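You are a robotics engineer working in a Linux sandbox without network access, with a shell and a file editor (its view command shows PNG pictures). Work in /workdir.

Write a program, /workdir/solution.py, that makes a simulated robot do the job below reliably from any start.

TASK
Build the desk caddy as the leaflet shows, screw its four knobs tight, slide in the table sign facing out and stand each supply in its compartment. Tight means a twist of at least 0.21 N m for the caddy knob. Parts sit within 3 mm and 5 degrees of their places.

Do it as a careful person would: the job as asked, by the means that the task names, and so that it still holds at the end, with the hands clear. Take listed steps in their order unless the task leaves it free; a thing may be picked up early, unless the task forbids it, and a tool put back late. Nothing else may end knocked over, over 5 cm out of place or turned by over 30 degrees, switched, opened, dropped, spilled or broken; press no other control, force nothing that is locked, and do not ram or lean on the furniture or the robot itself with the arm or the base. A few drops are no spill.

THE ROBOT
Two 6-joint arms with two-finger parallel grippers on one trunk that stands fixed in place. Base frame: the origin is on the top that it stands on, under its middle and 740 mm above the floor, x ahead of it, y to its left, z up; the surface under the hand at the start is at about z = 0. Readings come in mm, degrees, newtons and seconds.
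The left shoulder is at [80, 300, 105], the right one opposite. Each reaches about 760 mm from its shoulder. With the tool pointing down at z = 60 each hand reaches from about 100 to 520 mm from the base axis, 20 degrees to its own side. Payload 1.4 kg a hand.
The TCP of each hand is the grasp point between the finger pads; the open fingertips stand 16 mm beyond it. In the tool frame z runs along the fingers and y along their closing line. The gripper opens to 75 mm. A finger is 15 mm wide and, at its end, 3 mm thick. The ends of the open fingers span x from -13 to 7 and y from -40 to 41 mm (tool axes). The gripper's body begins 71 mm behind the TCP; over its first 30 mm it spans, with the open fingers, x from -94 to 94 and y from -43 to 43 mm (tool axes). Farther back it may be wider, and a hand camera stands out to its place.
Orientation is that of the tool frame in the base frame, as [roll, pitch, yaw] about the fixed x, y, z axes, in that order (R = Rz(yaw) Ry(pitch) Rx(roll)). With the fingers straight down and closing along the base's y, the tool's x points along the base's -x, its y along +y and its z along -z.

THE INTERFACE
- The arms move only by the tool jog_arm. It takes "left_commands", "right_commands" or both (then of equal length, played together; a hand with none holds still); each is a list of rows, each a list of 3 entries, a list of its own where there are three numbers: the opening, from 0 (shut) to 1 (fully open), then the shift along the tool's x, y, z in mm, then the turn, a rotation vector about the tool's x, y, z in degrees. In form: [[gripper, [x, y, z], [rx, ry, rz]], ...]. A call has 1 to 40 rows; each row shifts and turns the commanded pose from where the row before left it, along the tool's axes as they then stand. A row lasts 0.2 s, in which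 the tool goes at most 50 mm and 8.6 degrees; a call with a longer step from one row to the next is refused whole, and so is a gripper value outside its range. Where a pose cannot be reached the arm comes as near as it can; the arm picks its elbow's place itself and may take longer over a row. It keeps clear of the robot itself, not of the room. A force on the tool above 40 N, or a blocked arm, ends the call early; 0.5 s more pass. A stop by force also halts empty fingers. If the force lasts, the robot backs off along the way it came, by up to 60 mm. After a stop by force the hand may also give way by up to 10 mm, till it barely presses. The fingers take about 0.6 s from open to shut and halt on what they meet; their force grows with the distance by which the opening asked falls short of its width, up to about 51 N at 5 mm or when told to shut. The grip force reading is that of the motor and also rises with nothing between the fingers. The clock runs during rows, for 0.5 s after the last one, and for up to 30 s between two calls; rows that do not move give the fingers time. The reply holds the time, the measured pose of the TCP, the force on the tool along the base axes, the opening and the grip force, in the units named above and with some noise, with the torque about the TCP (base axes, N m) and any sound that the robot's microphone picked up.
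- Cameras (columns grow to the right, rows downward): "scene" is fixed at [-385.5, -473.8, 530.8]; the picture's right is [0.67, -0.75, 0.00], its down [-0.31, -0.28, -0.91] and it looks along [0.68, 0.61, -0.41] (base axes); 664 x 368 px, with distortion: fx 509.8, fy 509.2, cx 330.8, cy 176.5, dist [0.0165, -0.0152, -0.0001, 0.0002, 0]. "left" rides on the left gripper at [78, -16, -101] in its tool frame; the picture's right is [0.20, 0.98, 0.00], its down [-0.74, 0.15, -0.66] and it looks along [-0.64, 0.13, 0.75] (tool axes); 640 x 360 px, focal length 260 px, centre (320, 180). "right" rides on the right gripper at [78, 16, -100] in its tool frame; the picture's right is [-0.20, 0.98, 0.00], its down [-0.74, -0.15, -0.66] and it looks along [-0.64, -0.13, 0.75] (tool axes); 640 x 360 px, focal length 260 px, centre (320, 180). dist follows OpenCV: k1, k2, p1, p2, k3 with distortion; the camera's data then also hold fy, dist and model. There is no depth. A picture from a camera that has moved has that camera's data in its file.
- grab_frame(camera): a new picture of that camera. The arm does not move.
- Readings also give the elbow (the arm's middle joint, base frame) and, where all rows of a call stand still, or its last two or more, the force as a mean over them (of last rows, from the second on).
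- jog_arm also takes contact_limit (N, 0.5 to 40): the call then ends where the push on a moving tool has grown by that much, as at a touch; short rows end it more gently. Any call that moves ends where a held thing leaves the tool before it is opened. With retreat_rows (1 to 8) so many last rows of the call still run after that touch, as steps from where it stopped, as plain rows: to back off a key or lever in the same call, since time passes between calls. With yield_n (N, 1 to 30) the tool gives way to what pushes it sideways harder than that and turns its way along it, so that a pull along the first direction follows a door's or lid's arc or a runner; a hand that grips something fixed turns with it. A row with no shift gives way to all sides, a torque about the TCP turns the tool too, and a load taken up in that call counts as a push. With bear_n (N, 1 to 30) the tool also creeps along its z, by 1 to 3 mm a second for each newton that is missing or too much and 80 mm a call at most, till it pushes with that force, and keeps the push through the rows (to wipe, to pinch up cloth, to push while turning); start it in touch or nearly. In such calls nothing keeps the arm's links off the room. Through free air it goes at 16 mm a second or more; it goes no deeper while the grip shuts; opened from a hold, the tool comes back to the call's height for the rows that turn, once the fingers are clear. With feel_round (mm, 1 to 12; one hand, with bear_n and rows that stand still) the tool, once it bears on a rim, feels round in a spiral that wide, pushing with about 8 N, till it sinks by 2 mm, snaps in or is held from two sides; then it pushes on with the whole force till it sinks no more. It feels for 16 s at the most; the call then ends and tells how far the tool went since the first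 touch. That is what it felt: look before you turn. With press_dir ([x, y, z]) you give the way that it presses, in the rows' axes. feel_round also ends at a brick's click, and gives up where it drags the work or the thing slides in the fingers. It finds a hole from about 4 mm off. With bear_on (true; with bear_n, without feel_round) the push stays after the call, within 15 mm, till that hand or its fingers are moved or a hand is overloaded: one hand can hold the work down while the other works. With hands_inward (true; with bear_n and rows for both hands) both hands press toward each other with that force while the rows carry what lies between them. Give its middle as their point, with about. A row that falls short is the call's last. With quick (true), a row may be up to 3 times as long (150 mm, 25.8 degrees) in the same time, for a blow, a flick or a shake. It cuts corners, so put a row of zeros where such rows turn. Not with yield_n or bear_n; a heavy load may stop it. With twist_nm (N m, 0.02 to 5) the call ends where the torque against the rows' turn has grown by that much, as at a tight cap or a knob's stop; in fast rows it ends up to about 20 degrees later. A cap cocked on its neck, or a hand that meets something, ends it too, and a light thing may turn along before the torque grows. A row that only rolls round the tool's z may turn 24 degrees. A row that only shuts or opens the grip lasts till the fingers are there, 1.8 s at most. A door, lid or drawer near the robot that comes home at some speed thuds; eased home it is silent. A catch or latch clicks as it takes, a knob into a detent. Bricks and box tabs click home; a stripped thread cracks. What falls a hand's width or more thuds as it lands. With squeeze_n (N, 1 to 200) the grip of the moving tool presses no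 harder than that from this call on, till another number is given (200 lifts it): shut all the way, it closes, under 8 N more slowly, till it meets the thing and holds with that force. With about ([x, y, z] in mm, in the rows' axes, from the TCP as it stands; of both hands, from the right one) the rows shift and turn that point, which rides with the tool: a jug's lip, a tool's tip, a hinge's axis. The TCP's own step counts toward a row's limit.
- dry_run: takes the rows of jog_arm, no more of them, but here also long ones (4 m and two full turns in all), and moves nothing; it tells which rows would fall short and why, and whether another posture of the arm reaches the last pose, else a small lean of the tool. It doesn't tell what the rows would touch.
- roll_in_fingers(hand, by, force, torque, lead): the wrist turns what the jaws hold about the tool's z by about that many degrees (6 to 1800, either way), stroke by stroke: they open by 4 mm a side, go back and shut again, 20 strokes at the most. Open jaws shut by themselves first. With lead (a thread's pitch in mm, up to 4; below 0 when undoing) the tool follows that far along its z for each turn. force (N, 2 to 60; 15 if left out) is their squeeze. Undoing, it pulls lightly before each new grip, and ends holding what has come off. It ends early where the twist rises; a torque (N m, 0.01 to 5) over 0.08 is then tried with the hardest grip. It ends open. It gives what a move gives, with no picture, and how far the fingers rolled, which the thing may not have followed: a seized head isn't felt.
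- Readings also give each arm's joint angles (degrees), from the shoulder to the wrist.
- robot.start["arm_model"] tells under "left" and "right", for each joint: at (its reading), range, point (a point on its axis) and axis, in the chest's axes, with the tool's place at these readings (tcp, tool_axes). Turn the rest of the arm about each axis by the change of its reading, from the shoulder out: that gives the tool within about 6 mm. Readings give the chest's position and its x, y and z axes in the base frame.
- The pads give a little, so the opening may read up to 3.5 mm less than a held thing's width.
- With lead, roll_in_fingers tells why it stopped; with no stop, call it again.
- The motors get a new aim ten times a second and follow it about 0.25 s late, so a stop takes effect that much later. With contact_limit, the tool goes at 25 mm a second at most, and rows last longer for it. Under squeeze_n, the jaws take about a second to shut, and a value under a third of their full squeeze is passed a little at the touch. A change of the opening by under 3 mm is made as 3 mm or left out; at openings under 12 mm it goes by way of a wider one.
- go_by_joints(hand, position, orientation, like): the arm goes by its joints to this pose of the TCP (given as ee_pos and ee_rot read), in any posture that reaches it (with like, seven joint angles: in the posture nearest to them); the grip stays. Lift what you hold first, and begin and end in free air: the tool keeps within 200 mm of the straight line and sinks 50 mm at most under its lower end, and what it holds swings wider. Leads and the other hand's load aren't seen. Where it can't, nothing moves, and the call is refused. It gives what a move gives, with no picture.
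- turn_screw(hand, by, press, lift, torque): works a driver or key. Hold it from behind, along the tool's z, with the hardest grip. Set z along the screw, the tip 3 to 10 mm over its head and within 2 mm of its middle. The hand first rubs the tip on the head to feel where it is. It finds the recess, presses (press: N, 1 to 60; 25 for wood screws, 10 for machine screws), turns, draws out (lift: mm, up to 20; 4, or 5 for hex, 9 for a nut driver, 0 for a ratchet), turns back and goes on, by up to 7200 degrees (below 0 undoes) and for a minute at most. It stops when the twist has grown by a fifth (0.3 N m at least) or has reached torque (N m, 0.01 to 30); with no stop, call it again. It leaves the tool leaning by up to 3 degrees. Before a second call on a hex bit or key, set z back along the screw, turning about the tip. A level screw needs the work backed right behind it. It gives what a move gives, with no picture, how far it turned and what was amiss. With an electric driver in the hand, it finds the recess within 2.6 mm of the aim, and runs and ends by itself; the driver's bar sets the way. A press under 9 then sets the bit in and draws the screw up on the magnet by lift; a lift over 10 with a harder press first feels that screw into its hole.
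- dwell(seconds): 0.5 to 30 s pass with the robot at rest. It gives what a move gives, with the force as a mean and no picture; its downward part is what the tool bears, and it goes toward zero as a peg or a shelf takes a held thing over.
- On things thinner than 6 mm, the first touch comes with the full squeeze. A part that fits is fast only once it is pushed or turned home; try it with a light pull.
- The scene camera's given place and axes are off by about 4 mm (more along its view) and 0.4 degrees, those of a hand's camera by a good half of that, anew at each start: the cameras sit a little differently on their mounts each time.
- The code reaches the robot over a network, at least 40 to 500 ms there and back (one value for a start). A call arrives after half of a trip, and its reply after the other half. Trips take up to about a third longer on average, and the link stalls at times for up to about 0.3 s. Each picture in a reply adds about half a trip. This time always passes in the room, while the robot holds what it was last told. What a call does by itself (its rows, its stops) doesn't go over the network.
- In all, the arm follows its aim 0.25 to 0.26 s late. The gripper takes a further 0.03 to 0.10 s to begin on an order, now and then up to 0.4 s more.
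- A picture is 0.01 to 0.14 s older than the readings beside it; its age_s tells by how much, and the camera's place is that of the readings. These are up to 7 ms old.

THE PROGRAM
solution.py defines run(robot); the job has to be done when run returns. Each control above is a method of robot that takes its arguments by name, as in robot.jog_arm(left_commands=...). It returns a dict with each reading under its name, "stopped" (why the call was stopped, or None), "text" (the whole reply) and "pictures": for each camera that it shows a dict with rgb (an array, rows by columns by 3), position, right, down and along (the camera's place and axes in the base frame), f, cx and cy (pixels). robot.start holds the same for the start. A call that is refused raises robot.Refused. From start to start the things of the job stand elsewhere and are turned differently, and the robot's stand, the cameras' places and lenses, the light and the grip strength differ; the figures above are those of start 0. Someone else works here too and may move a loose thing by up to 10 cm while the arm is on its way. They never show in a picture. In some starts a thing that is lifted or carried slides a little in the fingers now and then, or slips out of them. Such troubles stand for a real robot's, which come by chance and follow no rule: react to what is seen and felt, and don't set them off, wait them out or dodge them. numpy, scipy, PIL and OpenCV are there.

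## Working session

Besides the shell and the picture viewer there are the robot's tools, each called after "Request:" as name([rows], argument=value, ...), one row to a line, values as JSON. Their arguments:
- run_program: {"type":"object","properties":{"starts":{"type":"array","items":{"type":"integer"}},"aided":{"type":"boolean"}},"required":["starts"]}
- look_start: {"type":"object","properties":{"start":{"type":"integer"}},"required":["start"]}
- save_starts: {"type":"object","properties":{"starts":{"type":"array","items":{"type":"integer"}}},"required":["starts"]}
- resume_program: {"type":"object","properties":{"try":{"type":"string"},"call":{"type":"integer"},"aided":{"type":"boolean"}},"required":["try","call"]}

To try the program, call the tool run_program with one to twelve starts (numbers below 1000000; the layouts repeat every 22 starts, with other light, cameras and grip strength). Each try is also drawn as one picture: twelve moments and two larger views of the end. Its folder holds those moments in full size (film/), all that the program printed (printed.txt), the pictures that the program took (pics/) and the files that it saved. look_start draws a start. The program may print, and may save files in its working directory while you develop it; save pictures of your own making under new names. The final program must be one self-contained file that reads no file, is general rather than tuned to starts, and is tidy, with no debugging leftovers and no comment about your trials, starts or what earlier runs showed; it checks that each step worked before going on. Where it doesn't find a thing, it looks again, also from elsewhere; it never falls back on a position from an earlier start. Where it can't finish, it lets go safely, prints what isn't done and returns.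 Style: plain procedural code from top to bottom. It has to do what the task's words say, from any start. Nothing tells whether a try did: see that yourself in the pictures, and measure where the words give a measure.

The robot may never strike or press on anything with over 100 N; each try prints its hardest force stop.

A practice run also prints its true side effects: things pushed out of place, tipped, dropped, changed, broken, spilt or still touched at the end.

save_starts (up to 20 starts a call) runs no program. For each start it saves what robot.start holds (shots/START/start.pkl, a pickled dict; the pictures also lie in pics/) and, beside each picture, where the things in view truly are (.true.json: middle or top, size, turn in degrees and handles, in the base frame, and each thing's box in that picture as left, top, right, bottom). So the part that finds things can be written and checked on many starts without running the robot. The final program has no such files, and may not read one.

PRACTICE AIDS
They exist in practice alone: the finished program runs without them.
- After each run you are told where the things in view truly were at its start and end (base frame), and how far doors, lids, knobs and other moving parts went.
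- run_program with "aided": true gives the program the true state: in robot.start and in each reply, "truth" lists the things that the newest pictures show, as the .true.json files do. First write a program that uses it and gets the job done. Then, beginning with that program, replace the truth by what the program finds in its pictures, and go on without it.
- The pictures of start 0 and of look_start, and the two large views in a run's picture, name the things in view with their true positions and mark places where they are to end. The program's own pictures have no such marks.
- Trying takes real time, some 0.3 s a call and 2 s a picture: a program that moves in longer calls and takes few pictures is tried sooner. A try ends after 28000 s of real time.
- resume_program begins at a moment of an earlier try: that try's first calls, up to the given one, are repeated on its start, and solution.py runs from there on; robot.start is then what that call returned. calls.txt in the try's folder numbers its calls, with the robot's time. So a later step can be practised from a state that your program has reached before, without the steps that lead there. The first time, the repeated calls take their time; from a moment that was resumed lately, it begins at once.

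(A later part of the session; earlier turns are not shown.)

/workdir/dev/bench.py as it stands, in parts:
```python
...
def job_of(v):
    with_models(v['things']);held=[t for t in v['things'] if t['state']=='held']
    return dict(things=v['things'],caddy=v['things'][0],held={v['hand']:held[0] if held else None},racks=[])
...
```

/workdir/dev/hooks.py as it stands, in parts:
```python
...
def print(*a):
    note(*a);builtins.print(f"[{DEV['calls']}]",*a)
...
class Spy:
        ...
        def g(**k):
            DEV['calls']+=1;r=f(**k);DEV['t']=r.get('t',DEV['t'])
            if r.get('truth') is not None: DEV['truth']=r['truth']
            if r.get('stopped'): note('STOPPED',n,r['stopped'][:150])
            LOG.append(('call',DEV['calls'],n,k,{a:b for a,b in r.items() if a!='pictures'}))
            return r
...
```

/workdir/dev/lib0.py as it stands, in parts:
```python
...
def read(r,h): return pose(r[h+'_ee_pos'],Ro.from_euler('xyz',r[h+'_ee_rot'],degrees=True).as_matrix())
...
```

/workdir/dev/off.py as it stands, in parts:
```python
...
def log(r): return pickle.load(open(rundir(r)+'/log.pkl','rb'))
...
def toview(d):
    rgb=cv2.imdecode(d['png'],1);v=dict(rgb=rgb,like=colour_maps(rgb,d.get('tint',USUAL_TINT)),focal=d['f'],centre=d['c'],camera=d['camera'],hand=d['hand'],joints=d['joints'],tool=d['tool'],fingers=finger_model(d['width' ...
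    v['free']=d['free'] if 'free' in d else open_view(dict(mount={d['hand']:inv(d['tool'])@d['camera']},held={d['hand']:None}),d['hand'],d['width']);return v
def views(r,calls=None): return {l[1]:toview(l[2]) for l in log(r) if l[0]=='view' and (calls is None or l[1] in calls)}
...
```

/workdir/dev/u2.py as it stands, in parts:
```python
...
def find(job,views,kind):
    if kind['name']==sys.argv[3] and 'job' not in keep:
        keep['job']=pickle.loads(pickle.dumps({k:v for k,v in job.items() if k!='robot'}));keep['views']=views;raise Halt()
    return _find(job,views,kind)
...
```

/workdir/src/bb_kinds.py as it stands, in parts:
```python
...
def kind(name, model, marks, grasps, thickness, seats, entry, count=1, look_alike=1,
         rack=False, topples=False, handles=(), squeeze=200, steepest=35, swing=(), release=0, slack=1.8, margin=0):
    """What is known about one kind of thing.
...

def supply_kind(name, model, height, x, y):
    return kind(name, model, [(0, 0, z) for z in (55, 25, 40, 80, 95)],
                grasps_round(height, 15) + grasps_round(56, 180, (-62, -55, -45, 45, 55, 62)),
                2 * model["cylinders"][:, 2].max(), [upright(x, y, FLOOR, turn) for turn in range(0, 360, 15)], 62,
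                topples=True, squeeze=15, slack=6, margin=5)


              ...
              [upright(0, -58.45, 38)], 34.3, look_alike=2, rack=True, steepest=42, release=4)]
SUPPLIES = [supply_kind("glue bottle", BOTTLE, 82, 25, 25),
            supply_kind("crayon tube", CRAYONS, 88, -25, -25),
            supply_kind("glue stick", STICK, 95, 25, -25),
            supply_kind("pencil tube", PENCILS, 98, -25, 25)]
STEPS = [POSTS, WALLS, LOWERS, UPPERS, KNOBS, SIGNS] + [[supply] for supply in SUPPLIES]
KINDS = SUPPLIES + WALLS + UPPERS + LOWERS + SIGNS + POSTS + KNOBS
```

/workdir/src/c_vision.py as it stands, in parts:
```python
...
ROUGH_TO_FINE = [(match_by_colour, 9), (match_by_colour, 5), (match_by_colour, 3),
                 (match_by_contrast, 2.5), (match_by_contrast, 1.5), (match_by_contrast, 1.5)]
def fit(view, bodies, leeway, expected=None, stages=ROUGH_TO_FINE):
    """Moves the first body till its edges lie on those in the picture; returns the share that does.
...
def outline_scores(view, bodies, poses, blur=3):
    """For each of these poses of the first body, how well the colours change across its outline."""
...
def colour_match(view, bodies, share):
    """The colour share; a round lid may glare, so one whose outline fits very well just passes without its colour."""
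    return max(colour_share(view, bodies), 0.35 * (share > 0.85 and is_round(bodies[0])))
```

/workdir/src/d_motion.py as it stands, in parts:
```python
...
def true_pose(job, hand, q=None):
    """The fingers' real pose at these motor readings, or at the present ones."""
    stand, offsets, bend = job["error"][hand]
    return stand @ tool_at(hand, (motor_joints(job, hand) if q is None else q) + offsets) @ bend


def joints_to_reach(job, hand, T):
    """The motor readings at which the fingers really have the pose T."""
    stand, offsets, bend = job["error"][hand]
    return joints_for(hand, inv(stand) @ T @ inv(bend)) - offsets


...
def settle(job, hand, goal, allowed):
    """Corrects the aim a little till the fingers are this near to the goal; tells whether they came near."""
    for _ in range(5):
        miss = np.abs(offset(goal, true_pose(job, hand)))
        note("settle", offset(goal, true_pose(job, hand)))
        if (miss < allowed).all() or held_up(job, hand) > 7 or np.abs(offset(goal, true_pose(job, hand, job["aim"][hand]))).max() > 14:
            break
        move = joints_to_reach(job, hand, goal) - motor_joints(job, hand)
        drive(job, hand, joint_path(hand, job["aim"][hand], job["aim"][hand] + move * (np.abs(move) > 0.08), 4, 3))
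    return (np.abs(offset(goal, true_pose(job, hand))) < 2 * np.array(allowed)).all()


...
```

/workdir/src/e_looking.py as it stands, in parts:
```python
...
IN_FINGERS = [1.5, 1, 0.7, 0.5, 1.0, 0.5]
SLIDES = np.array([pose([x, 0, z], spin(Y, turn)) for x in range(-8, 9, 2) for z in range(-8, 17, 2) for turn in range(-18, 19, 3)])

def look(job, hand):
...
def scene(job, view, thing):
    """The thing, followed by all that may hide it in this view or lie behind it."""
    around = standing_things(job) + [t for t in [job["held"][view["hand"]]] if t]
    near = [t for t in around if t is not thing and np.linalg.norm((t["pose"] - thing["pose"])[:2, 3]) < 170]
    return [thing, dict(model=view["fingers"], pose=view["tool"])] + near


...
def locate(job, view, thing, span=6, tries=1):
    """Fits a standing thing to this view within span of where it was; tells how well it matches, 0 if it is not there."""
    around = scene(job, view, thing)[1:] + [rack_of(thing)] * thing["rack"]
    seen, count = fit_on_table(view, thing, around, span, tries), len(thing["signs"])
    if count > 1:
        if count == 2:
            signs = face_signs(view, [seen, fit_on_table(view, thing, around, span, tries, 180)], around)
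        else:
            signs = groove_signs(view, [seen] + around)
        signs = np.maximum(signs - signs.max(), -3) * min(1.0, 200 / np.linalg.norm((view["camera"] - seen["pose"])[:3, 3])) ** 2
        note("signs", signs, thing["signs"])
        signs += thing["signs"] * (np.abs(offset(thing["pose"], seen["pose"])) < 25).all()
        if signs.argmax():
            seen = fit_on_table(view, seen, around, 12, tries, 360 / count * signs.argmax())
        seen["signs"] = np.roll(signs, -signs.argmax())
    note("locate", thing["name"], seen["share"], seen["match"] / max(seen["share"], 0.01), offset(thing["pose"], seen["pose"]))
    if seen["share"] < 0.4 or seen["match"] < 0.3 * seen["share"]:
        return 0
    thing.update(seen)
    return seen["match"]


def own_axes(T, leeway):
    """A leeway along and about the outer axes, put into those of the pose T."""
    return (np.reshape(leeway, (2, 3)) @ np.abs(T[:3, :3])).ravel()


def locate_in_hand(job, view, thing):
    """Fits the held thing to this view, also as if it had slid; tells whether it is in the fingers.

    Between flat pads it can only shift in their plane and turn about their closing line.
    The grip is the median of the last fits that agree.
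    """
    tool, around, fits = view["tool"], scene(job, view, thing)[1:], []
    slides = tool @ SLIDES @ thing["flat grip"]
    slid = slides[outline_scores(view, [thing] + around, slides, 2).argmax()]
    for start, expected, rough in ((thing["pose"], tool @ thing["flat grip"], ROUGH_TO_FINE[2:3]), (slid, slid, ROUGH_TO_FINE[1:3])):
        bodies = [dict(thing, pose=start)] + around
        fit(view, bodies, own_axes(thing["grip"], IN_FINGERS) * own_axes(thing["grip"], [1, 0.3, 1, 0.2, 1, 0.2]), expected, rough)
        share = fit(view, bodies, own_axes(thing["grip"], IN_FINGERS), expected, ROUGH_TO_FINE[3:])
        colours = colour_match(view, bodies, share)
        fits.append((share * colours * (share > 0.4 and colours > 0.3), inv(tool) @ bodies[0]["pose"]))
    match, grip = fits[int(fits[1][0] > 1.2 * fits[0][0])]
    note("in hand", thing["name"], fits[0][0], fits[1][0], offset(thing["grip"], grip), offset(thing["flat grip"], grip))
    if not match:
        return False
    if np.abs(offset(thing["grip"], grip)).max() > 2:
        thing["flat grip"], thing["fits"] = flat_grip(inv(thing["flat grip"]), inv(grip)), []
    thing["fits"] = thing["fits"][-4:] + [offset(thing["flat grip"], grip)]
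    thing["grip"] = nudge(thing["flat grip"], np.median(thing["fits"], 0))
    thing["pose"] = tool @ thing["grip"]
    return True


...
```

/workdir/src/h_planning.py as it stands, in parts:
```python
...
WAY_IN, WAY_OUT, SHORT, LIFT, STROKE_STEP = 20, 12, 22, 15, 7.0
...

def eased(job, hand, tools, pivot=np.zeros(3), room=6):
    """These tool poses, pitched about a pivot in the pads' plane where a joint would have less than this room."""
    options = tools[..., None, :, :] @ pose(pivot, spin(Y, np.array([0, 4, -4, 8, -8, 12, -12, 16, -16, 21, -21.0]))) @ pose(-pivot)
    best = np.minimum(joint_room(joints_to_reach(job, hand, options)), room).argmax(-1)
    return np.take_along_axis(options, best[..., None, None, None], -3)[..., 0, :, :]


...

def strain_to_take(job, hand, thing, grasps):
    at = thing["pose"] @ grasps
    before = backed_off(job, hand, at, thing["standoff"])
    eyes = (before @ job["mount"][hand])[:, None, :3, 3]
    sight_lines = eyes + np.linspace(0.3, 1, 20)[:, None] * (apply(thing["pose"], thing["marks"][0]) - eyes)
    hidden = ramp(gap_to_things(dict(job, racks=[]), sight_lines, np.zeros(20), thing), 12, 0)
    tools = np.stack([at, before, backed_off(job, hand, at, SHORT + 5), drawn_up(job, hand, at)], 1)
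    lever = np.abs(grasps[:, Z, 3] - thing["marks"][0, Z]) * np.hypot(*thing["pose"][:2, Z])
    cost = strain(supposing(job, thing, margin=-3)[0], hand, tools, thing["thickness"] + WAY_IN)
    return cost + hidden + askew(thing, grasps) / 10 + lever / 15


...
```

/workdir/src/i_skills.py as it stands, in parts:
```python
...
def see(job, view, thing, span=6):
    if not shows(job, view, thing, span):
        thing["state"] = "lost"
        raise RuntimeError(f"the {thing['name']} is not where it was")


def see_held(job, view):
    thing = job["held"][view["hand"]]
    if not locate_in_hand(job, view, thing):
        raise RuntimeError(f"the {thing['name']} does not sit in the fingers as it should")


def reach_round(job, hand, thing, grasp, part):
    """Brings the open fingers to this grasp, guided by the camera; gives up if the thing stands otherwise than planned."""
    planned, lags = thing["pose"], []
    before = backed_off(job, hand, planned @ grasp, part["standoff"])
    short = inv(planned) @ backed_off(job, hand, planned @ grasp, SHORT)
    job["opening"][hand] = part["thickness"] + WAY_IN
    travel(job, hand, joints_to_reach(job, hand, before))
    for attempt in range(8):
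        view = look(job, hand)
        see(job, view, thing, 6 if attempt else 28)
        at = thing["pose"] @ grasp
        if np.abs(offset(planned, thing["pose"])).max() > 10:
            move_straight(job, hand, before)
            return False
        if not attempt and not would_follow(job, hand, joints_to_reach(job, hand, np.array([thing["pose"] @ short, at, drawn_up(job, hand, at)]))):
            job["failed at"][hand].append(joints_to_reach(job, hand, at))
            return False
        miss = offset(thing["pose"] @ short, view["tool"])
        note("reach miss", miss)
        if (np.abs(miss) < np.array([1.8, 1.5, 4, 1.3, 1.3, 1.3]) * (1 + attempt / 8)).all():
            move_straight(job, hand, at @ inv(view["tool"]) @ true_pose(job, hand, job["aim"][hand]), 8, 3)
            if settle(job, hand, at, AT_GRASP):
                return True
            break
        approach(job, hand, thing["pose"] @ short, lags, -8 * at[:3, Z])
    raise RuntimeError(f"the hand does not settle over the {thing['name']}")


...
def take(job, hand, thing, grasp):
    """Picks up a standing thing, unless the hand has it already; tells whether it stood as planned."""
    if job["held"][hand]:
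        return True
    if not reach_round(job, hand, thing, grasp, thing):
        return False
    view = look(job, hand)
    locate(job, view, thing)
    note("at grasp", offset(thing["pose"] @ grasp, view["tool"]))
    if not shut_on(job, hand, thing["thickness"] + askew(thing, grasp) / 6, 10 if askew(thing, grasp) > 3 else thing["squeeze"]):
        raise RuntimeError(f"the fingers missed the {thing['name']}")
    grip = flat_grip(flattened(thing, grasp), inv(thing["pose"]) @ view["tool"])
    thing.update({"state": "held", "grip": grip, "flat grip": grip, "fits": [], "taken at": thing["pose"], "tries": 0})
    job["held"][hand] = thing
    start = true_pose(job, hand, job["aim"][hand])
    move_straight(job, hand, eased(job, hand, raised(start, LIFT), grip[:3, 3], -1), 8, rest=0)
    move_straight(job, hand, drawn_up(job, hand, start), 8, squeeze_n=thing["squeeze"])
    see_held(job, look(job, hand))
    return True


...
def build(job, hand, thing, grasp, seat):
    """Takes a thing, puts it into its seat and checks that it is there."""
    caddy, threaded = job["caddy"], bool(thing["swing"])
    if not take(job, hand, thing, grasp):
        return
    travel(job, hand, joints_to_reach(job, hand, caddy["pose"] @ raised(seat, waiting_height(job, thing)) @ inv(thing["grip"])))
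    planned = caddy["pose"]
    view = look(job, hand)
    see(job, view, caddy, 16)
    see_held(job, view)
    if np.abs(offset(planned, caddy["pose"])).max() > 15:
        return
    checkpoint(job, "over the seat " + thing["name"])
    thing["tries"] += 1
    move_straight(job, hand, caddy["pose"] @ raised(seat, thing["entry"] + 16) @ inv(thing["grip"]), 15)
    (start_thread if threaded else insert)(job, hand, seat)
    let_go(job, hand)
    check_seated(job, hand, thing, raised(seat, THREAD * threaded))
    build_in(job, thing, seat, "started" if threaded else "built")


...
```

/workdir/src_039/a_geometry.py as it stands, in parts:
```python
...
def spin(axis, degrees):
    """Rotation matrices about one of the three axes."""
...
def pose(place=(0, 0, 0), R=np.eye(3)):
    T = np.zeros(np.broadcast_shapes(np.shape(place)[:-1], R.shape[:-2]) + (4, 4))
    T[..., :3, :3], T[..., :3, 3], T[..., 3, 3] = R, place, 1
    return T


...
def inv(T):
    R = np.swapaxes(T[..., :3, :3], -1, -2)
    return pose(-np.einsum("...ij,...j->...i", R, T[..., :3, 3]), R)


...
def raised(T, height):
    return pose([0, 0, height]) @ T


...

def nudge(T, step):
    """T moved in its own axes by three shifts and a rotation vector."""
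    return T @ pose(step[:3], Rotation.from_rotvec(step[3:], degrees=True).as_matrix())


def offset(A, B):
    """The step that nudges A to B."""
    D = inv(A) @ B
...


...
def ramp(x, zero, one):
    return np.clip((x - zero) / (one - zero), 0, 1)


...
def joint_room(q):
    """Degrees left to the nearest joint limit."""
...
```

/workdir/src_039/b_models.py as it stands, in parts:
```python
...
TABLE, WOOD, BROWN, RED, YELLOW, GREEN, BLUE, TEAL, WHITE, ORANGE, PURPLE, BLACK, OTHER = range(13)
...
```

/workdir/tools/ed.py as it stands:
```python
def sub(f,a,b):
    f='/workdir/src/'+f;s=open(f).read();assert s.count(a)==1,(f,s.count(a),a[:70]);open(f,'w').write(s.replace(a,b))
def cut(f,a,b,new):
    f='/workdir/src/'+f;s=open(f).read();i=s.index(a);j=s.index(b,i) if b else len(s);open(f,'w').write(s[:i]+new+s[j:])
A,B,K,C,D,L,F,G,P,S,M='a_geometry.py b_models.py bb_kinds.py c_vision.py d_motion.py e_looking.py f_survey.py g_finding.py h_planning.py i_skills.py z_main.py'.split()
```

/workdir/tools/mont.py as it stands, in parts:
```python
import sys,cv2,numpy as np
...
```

View /workdir/v/v2.png

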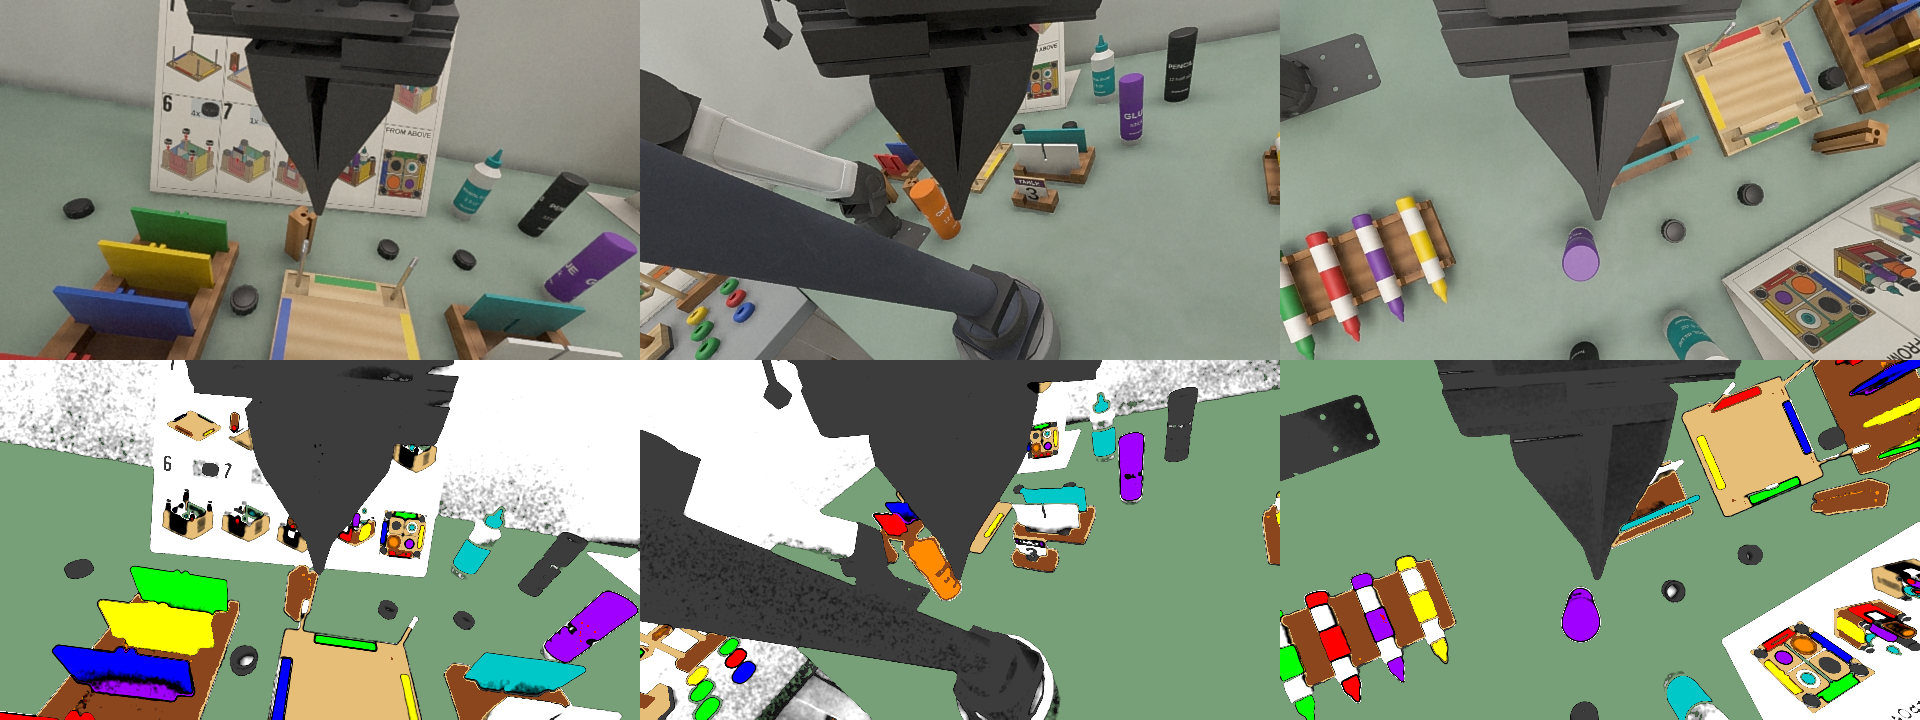

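```bash
cd /workdir && cat > /tmp/e1.py <<'EOF'
exec(open('/workdir/tools/ed.py').read())
sub(K,'''def supply_kind(name, model, height, x, y):
    return kind(name, model, [(0, 0, z) for z in (55, 25, 40, 80, 95)],''','''def supply_kind(name, model, colour, height, x, y):
    return kind(name, model, [(0, 0, z) for z in (55, 20, 32, 44, 98)],''')
sub(K,'topples=True, squeeze=15, slack=6, margin=5)','topples=True, squeeze=15, slack=6, margin=5) | {"colours": {colour}}')
sub(K,'BOTTLE, 82,','BOTTLE, TEAL, 82,');sub(K,'CRAYONS, 88,','CRAYONS, ORANGE, 88,');sub(K,'STICK, 95,','STICK, PURPLE, 95,');sub(K,'PENCILS, 98,','PENCILS, BLACK, 98,')
cut(P,'def eased(job','def strain_to_take','''def eased(job, hand, tools, drop=0, room=6):
    """These tool poses, pitched about a point this far under the fingers where a joint would have less than this room."""
    pivot = -(np.expand_dims(drop, -1) * tools[..., Z, :3])[..., None, :]
    options = tools[..., None, :, :] @ pose(pivot, spin(Y, np.array([0, 4, -4, 8, -8, 12, -12, 16, -16, 21, -21.0]))) @ pose(-pivot)
    best = np.minimum(joint_room(joints_to_reach(job, hand, options)), room).argmax(-1)
    return np.take_along_axis(options, best[..., None, None, None], -3)[..., 0, :, :]


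def backed_off(job, hand, at, distance, drop=0):
    """Tool poses back from these along the fingers, and more upward where the camera hangs low under the hand."""
    upward = ramp(-at[..., Z, X], 0.55, 0.95)
    return eased(job, hand, at @ pose(-distance * np.stack([upward, 0 * upward, 1 - upward / 2], -1)), drop)


def drawn_up(job, hand, at):
    """Tool poses after a thing is lifted off its place and drawn back along the fingers; any pitch is about its foot."""
    return backed_off(job, hand, raised(at, LIFT), LIFT, at[..., Z, 3])


''')
sub(S,'eased(job, hand, raised(start, LIFT), grip[:3, 3], -1), 8, rest=0)','eased(job, hand, raised(start, LIFT), start[Z, 3], -1), 8)')
sub(S,'''"""Picks up a standing thing, unless the hand has it already; tells whether it stood as planned."""''','''"""Picks up a standing thing, unless the hand has it already; tells whether it stood and is held as planned."""''')
sub(S,'''    see_held(job, look(job, hand))
    return True
''','''    see_held(job, look(job, hand))
    return is_near(grip, thing["grip"], 8)
''')
sub(S,'''    planned = caddy["pose"]
    view = look(job, hand)
    see(job, view, caddy, 16)
    see_held(job, view)
    if np.abs(offset(planned, caddy["pose"])).max() > 15:
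''','''    planned, grip = caddy["pose"], thing["grip"]
    view = look(job, hand)
    see(job, view, caddy, 16)
    see_held(job, view)
    if not (is_near(planned, caddy["pose"], 15) and is_near(grip, thing["grip"], 8)):
''')
sub(S,'if np.abs(offset(planned, thing["pose"])).max() > 10:','if not is_near(planned, thing["pose"], 10):')
sub(L,'if np.abs(offset(thing["grip"], grip)).max() > 2:','if not is_near(thing["grip"], grip, 2):')
sub(L,'(np.abs(offset(thing["pose"], seen["pose"])) < 25).all()','is_near(thing["pose"], seen["pose"], 25)')
sub(L,'for turn in range(-18, 19, 3)])','for turn in range(-33, 34, 3)])')
sub(D,'or np.abs(offset(goal, true_pose(job, hand, job["aim"][hand]))).max() > 14:','or not is_near(goal, true_pose(job, hand, job["aim"][hand]), 14):')
sub(A,'def nudge(','''def is_near(a, b, limit):
    """Whether two poses differ by less than this many millimetres and degrees."""
    return np.abs(offset(a, b)).max() < limit


def nudge(''')
EOF
cp -r src /tmp/src_pre; python3 /tmp/e1.py; grep -n "eased(" src/*.py | cut -c1-140; sed -n 1,75p src/a_geometry.py
```

```text
src/h_planning.py:33:def eased(job, hand, tools, drop=0, room=6):
src/h_planning.py:44:    return eased(job, hand, at @ pose(-distance * np.stack([upward, 0 * upward, 1 - upward / 2], -1)), drop)
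src/i_skills.py:74:    move_straight(job, hand, eased(job, hand, raised(start, LIFT), start[Z, 3], -1), 8)
"""Builds the desk caddy: posts, walls, dividers, knobs, table sign and supplies.

Lengths are in mm, angles in degrees, poses are 4 x 4 matrices. Everything that is known about the
robot and the table is kept in one dict, `job`.
"""
import cv2
import numpy as np
from scipy import ndimage
from scipy.optimize import least_squares
from scipy.spatial import ConvexHull, KDTree
from scipy.spatial.transform import Rotation

# ---------------------------------------------------------------- poses

X, Y, Z = 0, 1, 2
DOWN = np.diag([-1.0, 1.0, -1.0])


def spin(axis, degrees):
    """Rotation matrices about one of the three axes."""
    a = np.radians(degrees)
    i, j = (axis + 1) % 3, (axis + 2) % 3
    R = np.zeros(np.shape(a) + (3, 3))
    R[..., axis, axis] = 1
    R[..., i, i] = R[..., j, j] = np.cos(a)
    R[..., j, i], R[..., i, j] = np.sin(a), -np.sin(a)
    return R


def pose(place=(0, 0, 0), R=np.eye(3)):
    T = np.zeros(np.broadcast_shapes(np.shape(place)[:-1], R.shape[:-2]) + (4, 4))
    T[..., :3, :3], T[..., :3, 3], T[..., 3, 3] = R, place, 1
    return T


def upright(x, y, z=0.0, yaw=0.0):
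    return pose([x, y, z], spin(Z, yaw))


def inv(T):
    R = np.swapaxes(T[..., :3, :3], -1, -2)
    return pose(-np.einsum("...ij,...j->...i", R, T[..., :3, 3]), R)


def apply(T, points):
    return points @ np.swapaxes(T[..., :3, :3], -1, -2) + (T[:3, 3] if T.ndim == 2 else T[..., None, :3, 3])


def raised(T, height):
    return pose([0, 0, height]) @ T


def turned(T, degrees):
    """T turned about the vertical through its origin."""
    return pose(T[..., :3, 3], spin(Z, np.array(degrees, float)) @ T[..., :3, :3])


def yaw_of(T):
    return np.degrees(np.arctan2(T[1, 0], T[0, 0]))


def levelled(T, rest):
    """The pose nearest to T in which a thing rests on the table as it does in the pose rest."""
    return pose(T[:3, 3] * [1, 1, 0]) @ turned(rest, yaw_of(T @ inv(rest)))


def wrap(degrees, period=360):
    return (degrees + period / 2) % period - period / 2


def is_near(a, b, limit):
    """Whether two poses differ by less than this many millimetres and degrees."""
    return np.abs(offset(a, b)).max() < limit
```

```bash
cd /workdir && cat > dev/u5.py <<'EOF'
exec(open('/workdir/dev/bench.py').read())
r=sys.argv[1];V=views(r,[int(c) for c in sys.argv[2].split(',')])
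np.set_printoptions(precision=2,suppress=True)
for c,v in V.items():
    job=job_of(v);t=job['held'][v['hand']]
    note=lambda *a:print(c,*a);t0=time.time();locate_in_hand(job,v,t);print(time.time()-t0)
EOF
python3 dev/u5.py 040_start284 1306,1309,1312,1326,1387; cat dev/t11.py | head -30
cat > dev/u6.py <<'EOF'
exec(open('/workdir/dev/off.py').read())
keep=pickle.load(open('/workdir/v/keep.pkl','rb'));job,views=keep['job'],keep['views']
np.set_printoptions(precision=2,suppress=True)
for t in job['things'][1:]: t.update({a:b for a,b in [k for k in KINDS if k['name']==t['name']][0].items() if a!='signs'})
note=lambda *a:print(*a) if a[0] in('likely','found') else None
for k in SUPPLIES: find(job,views,k)
EOF
python3 dev/u6.py
```

```text
1306 in hand table sign 0.5972463955804782 0.5195793591660942 [-0.11  1.17  0.12  1.4   0.78  2.24] [-0.11  1.17  0.12  1.4   0.78  2.24]
0.07929325103759766
1309 in hand table sign 0.32500978335247904 0.24507705086887735 [ 1.02 -0.53 -0.02 -0.64 -1.19 -2.84] [ 1.    0.68 -0.03  0.77 -1.13 -0.59]
0.09627628326416016
1312 in hand table sign 0.3275855200732987 0.298617939762883 [ 1.52 -0.03  0.03 -0.1  -0.53  1.24] [ 1.54  0.62  0.03  0.68 -0.55  0.61]
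0.09937024116516113
1326 in hand table sign 0.39734189807904396 0.4068923634099871 [ 0.69 -0.3   0.14 -0.3  -0.12  0.12] [-0.02  0.63  0.12  0.78  0.16  2.15]
0.09893345832824707
1387 in hand table sign 0.4172110573036996 0.46866409858960784 [-0.63  0.24 -0.12  0.23 -0.12  0.76] [-2.07  0.82 -0.14  0.84 -0.08  1.81]
0.09088373184204102
exec(open('/workdir/dev/off.py').read())
import time
def note(*a): pass
Y0={1:5,2:5,7:55,14:55,20:55,8:105,10:105,12:105,16:155,4:205,5:205,13:205,15:205,17:205,6:305,21:305,0:405,3:405,11:405,19:405,18:655,9:705}
def layout(n):
    job=new_job(Fake(n));tr=[]
    for m in (n,n+22,n+44):
        if glob.glob(f'/workdir/shots/{m}'): tr+=true_things(m)
    for r in glob.glob(f'/workdir/runs/025_start{n}'): tr+=run_truth(f'025_start{n}')
    u=[]
    for t in tr:
        if not any(t['name']==s['name'] and np.linalg.norm(np.subtract(t['centre'],s['centre']))<10 for s in u): u.append(t)
    dx=-50*(n in(18,20));y0=Y0[n];R={'red':(206,y0),'blue':(248,y0),'yellow':(292,y0),'green':(336,y0),'lower':(255,y0-360),'upper':(295,y0-360),'table':(190,y0-360)}
    for t in job['things']:
        key=t['name'].split()[0].replace('caddy','base');t['rest']=t.get('rests',[np.eye(4)])[0]
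        if key in R: t.update(pose=upright(R[key][0]+dx,R[key][1],5,-90),state='loose');job['racks'].append(rack_of(t));continue
        c=[s for s in u if key in s['name'] and (key!='glue' or t['name'] in s['name'])]
        if c: u.remove(c[0]);t.update(pose=upright(*c[0]['centre'][:2],0,c[0]['yaw']),state='loose')
    y=np.arange(-1000,1061,10);job['far edge']=(y,np.where((y>y0-350)&(y<y0+70)|(y<y0-700),430+dx/2,630));job['back wall']=630;job['side edges']=(-900,y0+590)
    job['clutter']=KDTree([(x,y+s) for x in range(25,100,10) for y in range(-100,101,10) for s in(-300,300)]);job['floor']=OVER_CLUTTER
    for t in job['things']:
        if t['state']=='lost':
            S=free_spots(job,t,50);S=S[np.argmin(np.abs(np.linalg.norm((S-job['caddy']['pose'])[:,:2,3],axis=1)-230))];t.update(pose=S,state='loose',made=1)
    if n in(9,18): job['hands']=['left']
    if n==5: job['far edge']=(y,np.where((y>y0-350)&(y<y0+30)|(y<y0-700),440,630))
    return job
if len(sys.argv)>2: STEPS=[STEPS[int(i)] for i in sys.argv[2].split(",")]
for n in map(int,sys.argv[1].split(',')):
    job=layout(n);t0=time.time();out=[];c=job['caddy']
    for kinds in STEPS:
likely glue bottle 0.7383949183173067 [506.  26.] 0.0
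likely glue bottle 0.3786210133792215 [302.  92.] 0.0
likely glue bottle 0.3746948641348137 [536.   2.] 0.0
likely glue bottle 0.34516167292086924 [308.   2.] 0.0
likely glue bottle 0.26420057334866653 [470.  14.] 0.0
likely glue bottle 0.253099948144479 [302.  56.] 0.0
found glue bottle 0.7040615848030987 [506.4   13.65   0.  ] -0.0008630894569124147 [0.]
likely crayon tube 0.6157537978496491 [104. 542.] 0.0
likely crayon tube 0.61411172274891 [110. 182.] 0.0
likely crayon tube 0.5684491428757118 [ 392. -430.] 0.0
likely crayon tube 0.5142852926860909 [ -94. -286.] 0.0
likely crayon tube 0.48906023660118925 [110. 146.] 0.0
likely crayon tube 0.3943321151374514 [146. 242.] 0.0
found crayon tube 0.8647918151994082 [108.41 165.25   0.  ] -0.005118264609230513 [0.]
likely glue stick 0.7547093540480989 [374. -64.] 0.0
likely glue stick 0.7134984461421852 [ 386. -676.] 0.0
likely glue stick 0.32479392607090013 [ 356. -256.] 0.0
likely glue stick 0.2521389415127647 [ 266. -616.] 0.0
likely glue stick 0.25137298689802623 [470. -94.] 0.0
likely glue stick 0.2497023320802276 [ 308. -268.] 0.0
found glue stick 0.8417550083910522 [366.3  -54.72   0.  ] 0.005430849808295196 [0.]
likely pencil tube 0.7356459198237699 [ 488. -100.] 0.0
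likely pencil tube 0.6938507773176629 [ 386. -580.] 0.0
likely pencil tube 0.4541513348271992 [362. 542.] 0.0
likely pencil tube 0.38705813250382437 [ 122. -376.] 0.0
likely pencil tube 0.3536484168361883 [ 380. -478.] 0.0
likely pencil tube 0.33680451143009404 [ 566. -130.] 0.0
found pencil tube 0.8911935171814823 [ 495.9 -103.6    0. ] 0.0018780520268023098 [0.]
```

```bash
cd /workdir && sed -n 95,229p src/c_vision.py; cat > dev/u7.py <<'EOF'
exec(open('/workdir/dev/bench.py').read())
r=sys.argv[1];V=views(r,[int(c) for c in sys.argv[2].split(',')])
np.set_printoptions(precision=2,suppress=True)
for c,view in V.items():
    job=job_of(view);thing=job['held'][view['hand']]
    tool, around = view["tool"], scene(job, view, thing)[1:]
    for turn in range(-36,37,6):
        S=np.array([pose([x, 0, z], spin(Y, t+turn)) for x in range(-8, 9, 2) for z in range(-8, 17, 2) for t in (-2,0,2)])
        slides = tool @ pose([-2,0,6])@S@pose([2,0,-6]) @ thing["flat grip"]
        sc=outline_scores(view, [dict(thing,pose=tool@pose([-2,0,6],spin(Y,turn))@pose([2,0,-6])@thing['flat grip'])] + around, slides, 2);slid = slides[sc.argmax()]
        bodies = [dict(thing, pose=slid)] + around
        fit(view, bodies, own_axes(thing["grip"], IN_FINGERS) * own_axes(thing["grip"], [1, 0.3, 1, 0.2, 1, 0.2]), slid, ROUGH_TO_FINE[1:3])
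        share = fit(view, bodies, own_axes(thing["grip"], IN_FINGERS), slid, ROUGH_TO_FINE[3:])
        print(c,turn,round(float(sc.max()),2),round(share,2),round(colour_match(view,bodies,share),2),offset(thing['flat grip'],inv(tool)@bodies[0]['pose']))
EOF
python3 dev/u7.py 040_start284 1306,1312
```

```text
    model, T, eye = bodies[0]["model"], bodies[0]["pose"], view["camera"][:3, 3]
    points, directions = [model["points"]], [model["directions"]]
    for x, y, radius, z0, z1, _ in model["cylinders"]:
        dx, dy = apply(inv(T), eye)[:2] - (x, y)
        if np.hypot(dx, dy) > 1.2 * radius and z1 - z0 >= 2:
            heights = spaced(z0, z1, model["step"])[:, None] * [0, 0, 1]
            for a in np.arctan2(dy, dx) + np.arccos(radius / np.hypot(dx, dy)) * np.array([1, -1]):
                points.append([x + radius * np.cos(a), y + radius * np.sin(a), 0] + heights)
                directions.append(np.tile([0, 0, 1.0], (len(heights), 1)))
    points, directions = np.vstack(points), np.vstack(directions)
    world = apply(T, points)
    seen = inside(view, project(view, world)) & ((world - eye) @ view["camera"][:3, Z] > 20)
    seen[seen] = cast(bodies, eye, world[seen] - eye)[0] > 0.997
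    points, pixels = points[seen], project(view, world[seen])
    along = project(view, apply(T, points + 0.1 * directions[seen])) - pixels
    normals = along[:, ::-1] * [-1, 1] / (np.linalg.norm(along, axis=1)[:, None] + 1e-9)
    sides = np.array([cast(bodies, eye, rays(view, pixels + s * normals))[2] for s in (-1.2, 1.2)]).T
    return dict(points=points, normals=normals, sides=sides)


def fall_along(profiles):
    """By how much each row falls from three values to the next three."""
    mean = (profiles[:, :-2] + profiles[:, 1:-1] + profiles[:, 2:]) / 3
    return mean[:, :-3] - mean[:, 3:]


def match_by_colour(view, pixels, edges, reach):
    """For each edge point, where along its normal the expected colours change, and how clearly."""
    steps, sides = np.arange(-reach - 3, reach + 3.01), edges["sides"]
    lines = pixels[:, None] + steps[:, None] * edges["normals"][:, None]
    profile, used = np.zeros(lines.shape[:2]), np.zeros(len(pixels))
    for colour in set(np.unique(sides)) - {-1, OTHER}:
        for side, sign in ((0, 1), (1, -1)):
            chosen = (sides[:, side] == colour) & (sides[:, 1 - side] != colour)
            if chosen.any():
                profile[chosen] += sign * sample(view["like"][colour], lines[chosen])
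                used[chosen] += 1
    contrast = np.linalg.norm(fall_along(np.log(sample(view["rgb"], lines) + 6)), axis=2)
    change, steps = fall_along(profile) / np.maximum(used, 1)[:, None] * ramp(contrast, 0.06, 0.18), (steps[5:] + steps[:-5]) / 2
    best = (change * np.exp(-0.5 * (steps / (1.3 * reach)) ** 2)).argmax(1)
    return steps[best], ramp(change[np.arange(len(best)), best], 0.35, 0.7)


def match_by_contrast(view, pixels, edges, reach):
    """For each edge point, where along its normal the nearest clear edge lies, to a fraction of a pixel."""
    steps, normals = np.arange(-reach - 1.5, reach + 1.51, 0.5), edges["normals"]
    lines = pixels[:, None] + steps[:, None] * normals[:, None]
    profile = sum(sample(view["rgb"], lines + k * (normals[:, ::-1] * [1, -1])[:, None]) for k in (-1, 0, 1)) / 3
    change, steps = np.linalg.norm(profile[:, 3:] - profile[:, :-3], axis=2), (steps[3:] + steps[:-3]) / 2
    peaks = (change[:, 1:-1] >= change[:, 2:]) & (change[:, 1:-1] > change[:, :-2])
    best = (peaks * change[:, 1:-1] * np.exp(-0.5 * (steps[1:-1] / (0.7 * reach)) ** 2)).argmax(1)
    rows = np.arange(len(best))
    before, top, after = (change[rows, best + k] for k in range(3))
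    at = steps[best + 1] + 0.25 * (before - after) / np.minimum(before - 2 * top + after, -1e-6)
    return np.clip(at, -reach, reach), peaks[rows, best] * ramp(top, 6, 30)


ROUGH_TO_FINE = [(match_by_colour, 9), (match_by_colour, 5), (match_by_colour, 3),
                 (match_by_contrast, 2.5), (match_by_contrast, 1.5), (match_by_contrast, 1.5)]


def fit(view, bodies, leeway, expected=None, stages=ROUGH_TO_FINE):
    """Moves the first body till its edges lie on those in the picture; returns the share that does.

    leeway tells how far the body may be from the expected pose, along and about its own axes.
    """
    body, pull, share = bodies[0], np.diag(1.0 / np.square(leeway)), 0.0
    expected = body["pose"] if expected is None else expected
    for match, reach in stages:
        edges = visible_edges(view, bodies)
        points, normals = edges["points"], edges["normals"]
        if len(points) < 8:
            return 0.0
        pixels = project(view, apply(body["pose"], points))
        shift, clarity = match(view, pixels, edges, reach)
        goal = pixels + shift[:, None] * normals
        for cut in (2.0, 1.0, 0.6, 0.6):
            T = inv(view["camera"]) @ body["pose"]
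            local = apply(T, points)
            misfit = ((goal - view["focal"] * local[:, :2] / local[:, 2:] - view["centre"]) * normals).sum(1)
            slope = np.c_[normals, -(normals * local[:, :2]).sum(1) / local[:, 2]] * view["focal"] / local[:, 2:] @ T[:3, :3]
            slope = np.c_[slope, np.radians(np.cross(points, slope))]
            weight = clarity * np.maximum(0, 1 - (misfit / (cut * reach)) ** 2) ** 2 / (0.4 * reach) ** 2
            step = np.linalg.solve(slope.T @ (slope * weight[:, None]) + pull,
                                   slope.T @ (weight * misfit) - pull @ offset(expected, body["pose"]))
            body["pose"] = nudge(body["pose"], step)
        outline = edges["sides"][:, 0] != edges["sides"][:, 1]
        share = ((clarity > 0.2) & (np.abs(misfit) < 0.8))[outline].sum() / max(outline.sum(), 8)
    return share


def outline_scores(view, bodies, poses, blur=3):
    """For each of these poses of the first body, how well the colours change across its outline."""
    edges = visible_edges(view, bodies)
    chosen = np.flatnonzero(edges["sides"][:, 0] != edges["sides"][:, 1])
    chosen = chosen[::1 + len(chosen) // 150]
    scores = np.zeros(len(poses))
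    if len(chosen) < 8:
        return scores
    pixels = project(view, apply(poses, edges["points"][chosen]))
    normals, sides = edges["normals"][chosen], edges["sides"][chosen]
    for colour in set(np.unique(sides)) - {OTHER}:
        image = cv2.GaussianBlur(view["like"][max(colour, TABLE)].astype(np.float32), (0, 0), blur)
        for side, sign in ((0, -1), (1, 1)):
            k = sides[:, side] == colour
            if k.any():
                across = sign * blur * normals[k]
                scores += (sample(image, pixels[:, k] + across) - sample(image, pixels[:, k] - across)).sum(1)
    return scores / len(chosen)


def shifted(T, span, step, turns=(0,)):
    """Poses on a level grid round T, each with these turns."""
    grid = np.arange(-span, span + 1e-6, step)
    shifts = pose(np.array([(x, y, 0) for x in grid for y in grid]))
    return (shifts[:, None] @ turned(T, turns)).reshape(-1, 4, 4)


def colour_share(view, bodies):
    """How much the visible part of the first body has the colours that it should have."""
    pixels = project(view, apply(bodies[0]["pose"], bodies[0]["model"]["points"]))
    (u0, v0), (u1, v1) = pixels.min(0), pixels.max(0)
    grid = np.stack(np.meshgrid(np.linspace(u0, u1, 30), np.linspace(v0, v1, 30)), -1).reshape(-1, 2)
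    grid = grid[inside(view, grid)]
    _, who, colour = cast(bodies, view["camera"][:3, 3], rays(view, grid))
    mine = (who == 0) & (colour != OTHER)
    columns, rows = grid[mine].round().astype(int).T
    return view["like"][colour[mine], rows, columns].sum(dtype=float) / max(mine.sum(), 20)


def colour_match(view, bodies, share):
    """The colour share; a round lid may glare, so one whose outline fits very well just passes without its colour."""
    return max(colour_share(view, bodies), 0.35 * (share > 0.85 and is_round(bodies[0])))


1306 -36 0.46 0.61 0.61 [-32.67   0.46   9.     0.11  34.08  -0.41]
1306 -30 0.48 0.63 0.65 [-29.71   0.71   6.63   0.3   28.02   0.2 ]
1306 -24 0.47 0.59 0.67 [-27.21   0.53   5.97   0.3   23.64   0.28]
1306 -18 0.46 0.61 0.71 [-25.87   0.66   3.56   0.38  20.03   0.52]
1306 -12 0.43 0.84 0.74 [-13.05   0.67   3.8    1.26   9.87   1.86]
1306 -6 0.45 0.71 0.72 [0.42 0.91 3.81 1.35 3.43 1.89]
1306 0 0.45 0.76 0.74 [ 2.    1.16  0.53  1.39 -1.92  2.  ]
1306 6 0.39 0.55 0.75 [ 2.29  1.29 -0.69  1.46 -7.77  1.18]
1306 12 0.44 0.76 0.78 [ 17.21   1.59   3.19   1.83 -16.52   0.79]
1306 18 0.51 0.86 0.81 [ 19.47   1.49   4.23   1.83 -21.74   0.32]
1306 24 0.52 0.84 0.81 [ 19.53   1.46   4.65   1.83 -21.97   0.3 ]
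1306 30 0.49 0.79 0.82 [ 19.72   1.43   5.72   1.96 -26.23   0.4 ]
1306 36 0.48 0.68 0.76 [ 24.92   1.48   6.35   1.97 -33.43   0.25]
1312 -36 0.45 0.63 0.45 [-32.19  -0.09   8.42  -0.41  33.86  -0.66]
1312 -30 0.45 0.7 0.5 [-24.07  -0.06   6.27   0.04  27.81   0.54]
1312 -24 0.45 0.76 0.54 [-22.19   0.43   1.86   0.21  21.73   0.03]
1312 -18 0.47 0.63 0.56 [-6.16  0.74  2.21  1.23 17.13  0.81]
1312 -12 0.5 0.67 0.53 [-0.64  0.62 -0.46  0.82 10.69  0.02]
1312 -6 0.53 0.6 0.52 [ 0.18  0.62 -1.59  0.62  4.11 -0.14]
1312 0 0.54 0.58 0.52 [ 1.07  0.77 -4.28  0.48 -0.66 -0.78]
1312 6 0.38 0.66 0.52 [ 1.81  0.78 -3.34  0.62 -5.7   1.59]
1312 12 0.47 0.77 0.56 [ 16.33   1.04   0.75   0.95 -15.62   0.62]
1312 18 0.52 0.88 0.59 [ 18.88   0.99   2.55   1.11 -21.47   0.54]
1312 24 0.54 0.87 0.56 [ 19.85   0.98   1.7    0.99 -22.46   0.43]
1312 30 0.52 0.87 0.6 [ 20.67   1.12   0.89   1.05 -26.53   0.52]
1312 36 0.44 0.79 0.57 [ 23.96   1.1    2.04   1.12 -33.1   -0.16]
```

```bash
cd /workdir && cat > /tmp/e2.py <<'EOF'
exec(open('/workdir/tools/ed.py').read())
sub(L,'for turn in range(-33, 34, 3)])','for turn in range(-6, 7, 3)])')
cut(L,'def locate_in_hand','    if not match:','''def fit_in_hand(view, thing, around, start, expected, rough):
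    """How well the held thing matches this view when it is fitted from this start, and its pose in the tool frame."""
    bodies, leeway = [dict(thing, pose=start)] + around, own_axes(thing["grip"], IN_FINGERS)
    fit(view, bodies, leeway * own_axes(thing["grip"], [1, 0.3, 1, 0.2, 1, 0.2]), expected, rough)
    share = fit(view, bodies, leeway, expected, ROUGH_TO_FINE[3:])
    colours = colour_match(view, bodies, share)
    return share * colours * (share > 0.4 and colours > 0.3), inv(view["tool"]) @ bodies[0]["pose"]


def locate_in_hand(job, view, thing):
    """Fits the held thing to this view, also as if it had slid or pivoted; tells whether it is in the fingers.

    Between flat pads it can only shift in their plane and turn about their closing line.
    The grip is the median of the last fits that agree.
    """
    around, flat = scene(job, view, thing)[1:], thing["flat grip"]
    fits = [fit_in_hand(view, thing, around, thing["pose"], view["tool"] @ flat, ROUGH_TO_FINE[2:3])]
    for pivoted in view["tool"] @ pose(R=spin(Y, np.array([0, -13, 13, -26, 26.0]))):
        slides = pivoted @ SLIDES @ flat
        slid = slides[outline_scores(view, [dict(thing, pose=pivoted @ flat)] + around, slides, 2).argmax()]
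        fits.append(fit_in_hand(view, thing, around, slid, slid, ROUGH_TO_FINE[1:3]))
    match, grip = fits[np.argmax([match for match, _ in fits] / np.array([1, 1.2, 1.22, 1.22, 1.25, 1.25]))]
    note("in hand", thing["name"], fits[0][0], match, offset(thing["grip"], grip), offset(thing["flat grip"], grip))
''')
EOF
python3 /tmp/e2.py; cat > dev/u8.py <<'EOF'
exec(open('/workdir/dev/bench.py').read())
np.set_printoptions(precision=1,suppress=True)
n=0;t0=time.time()
for r in sys.argv[1:]:
    for l in log(r):
        if l[0]!='view' or not any(t['state']=='held' for t in l[2]['things']): continue
        v=toview(l[2]);job=job_of(v);t=job['held'][v['hand']];got=[];note=lambda *a:got.append(a);locate_in_hand(job,v,t);n+=1;g=got[0]
        if np.abs(g[4]).max()>4 or not g[3]: print(r[4:],l[1],g[1],round(g[2],2),round(g[3],2),g[4])
print(n,time.time()-t0)
EOF
(python3 dev/u8.py 040_start267 040_start271 040_start272 040_start281 > /tmp/a.txt &  python3 dev/u8.py 040_start282 040_start283 040_start284 040_start269 > /tmp/b.txt; wait); cat /tmp/a.txt /tmp/b.txt
```

```text
Traceback (most recent call last):
  File "/workdir/dev/u8.py", line 7, in <module>
    v=toview(l[2]);job=job_of(v);t=job['held'][v['hand']];got=[];note=lambda *a:got.append(a);locate_in_hand(job,v,t);n+=1;g=got[0]
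                                                                                              ~~~~~~~~~~~~~~^^^^^^^^^
  File "/workdir/src/e_looking.py", line 327, in locate_in_hand
    thing["pose"] = tool @ thing["grip"]
                    ^^^^
NameError: name 'tool' is not defined. Did you mean: 'bool'?
Traceback (most recent call last):
  File "/workdir/dev/u8.py", line 7, in <module>
    v=toview(l[2]);job=job_of(v);t=job['held'][v['hand']];got=[];note=lambda *a:got.append(a);locate_in_hand(job,v,t);n+=1;g=got[0]
                                                                                              ~~~~~~~~~~~~~~^^^^^^^^^
  File "/workdir/src/e_looking.py", line 327, in locate_in_hand
    thing["pose"] = tool @ thing["grip"]
                    ^^^^
NameError: name 'tool' is not defined. Did you mean: 'bool'?
```

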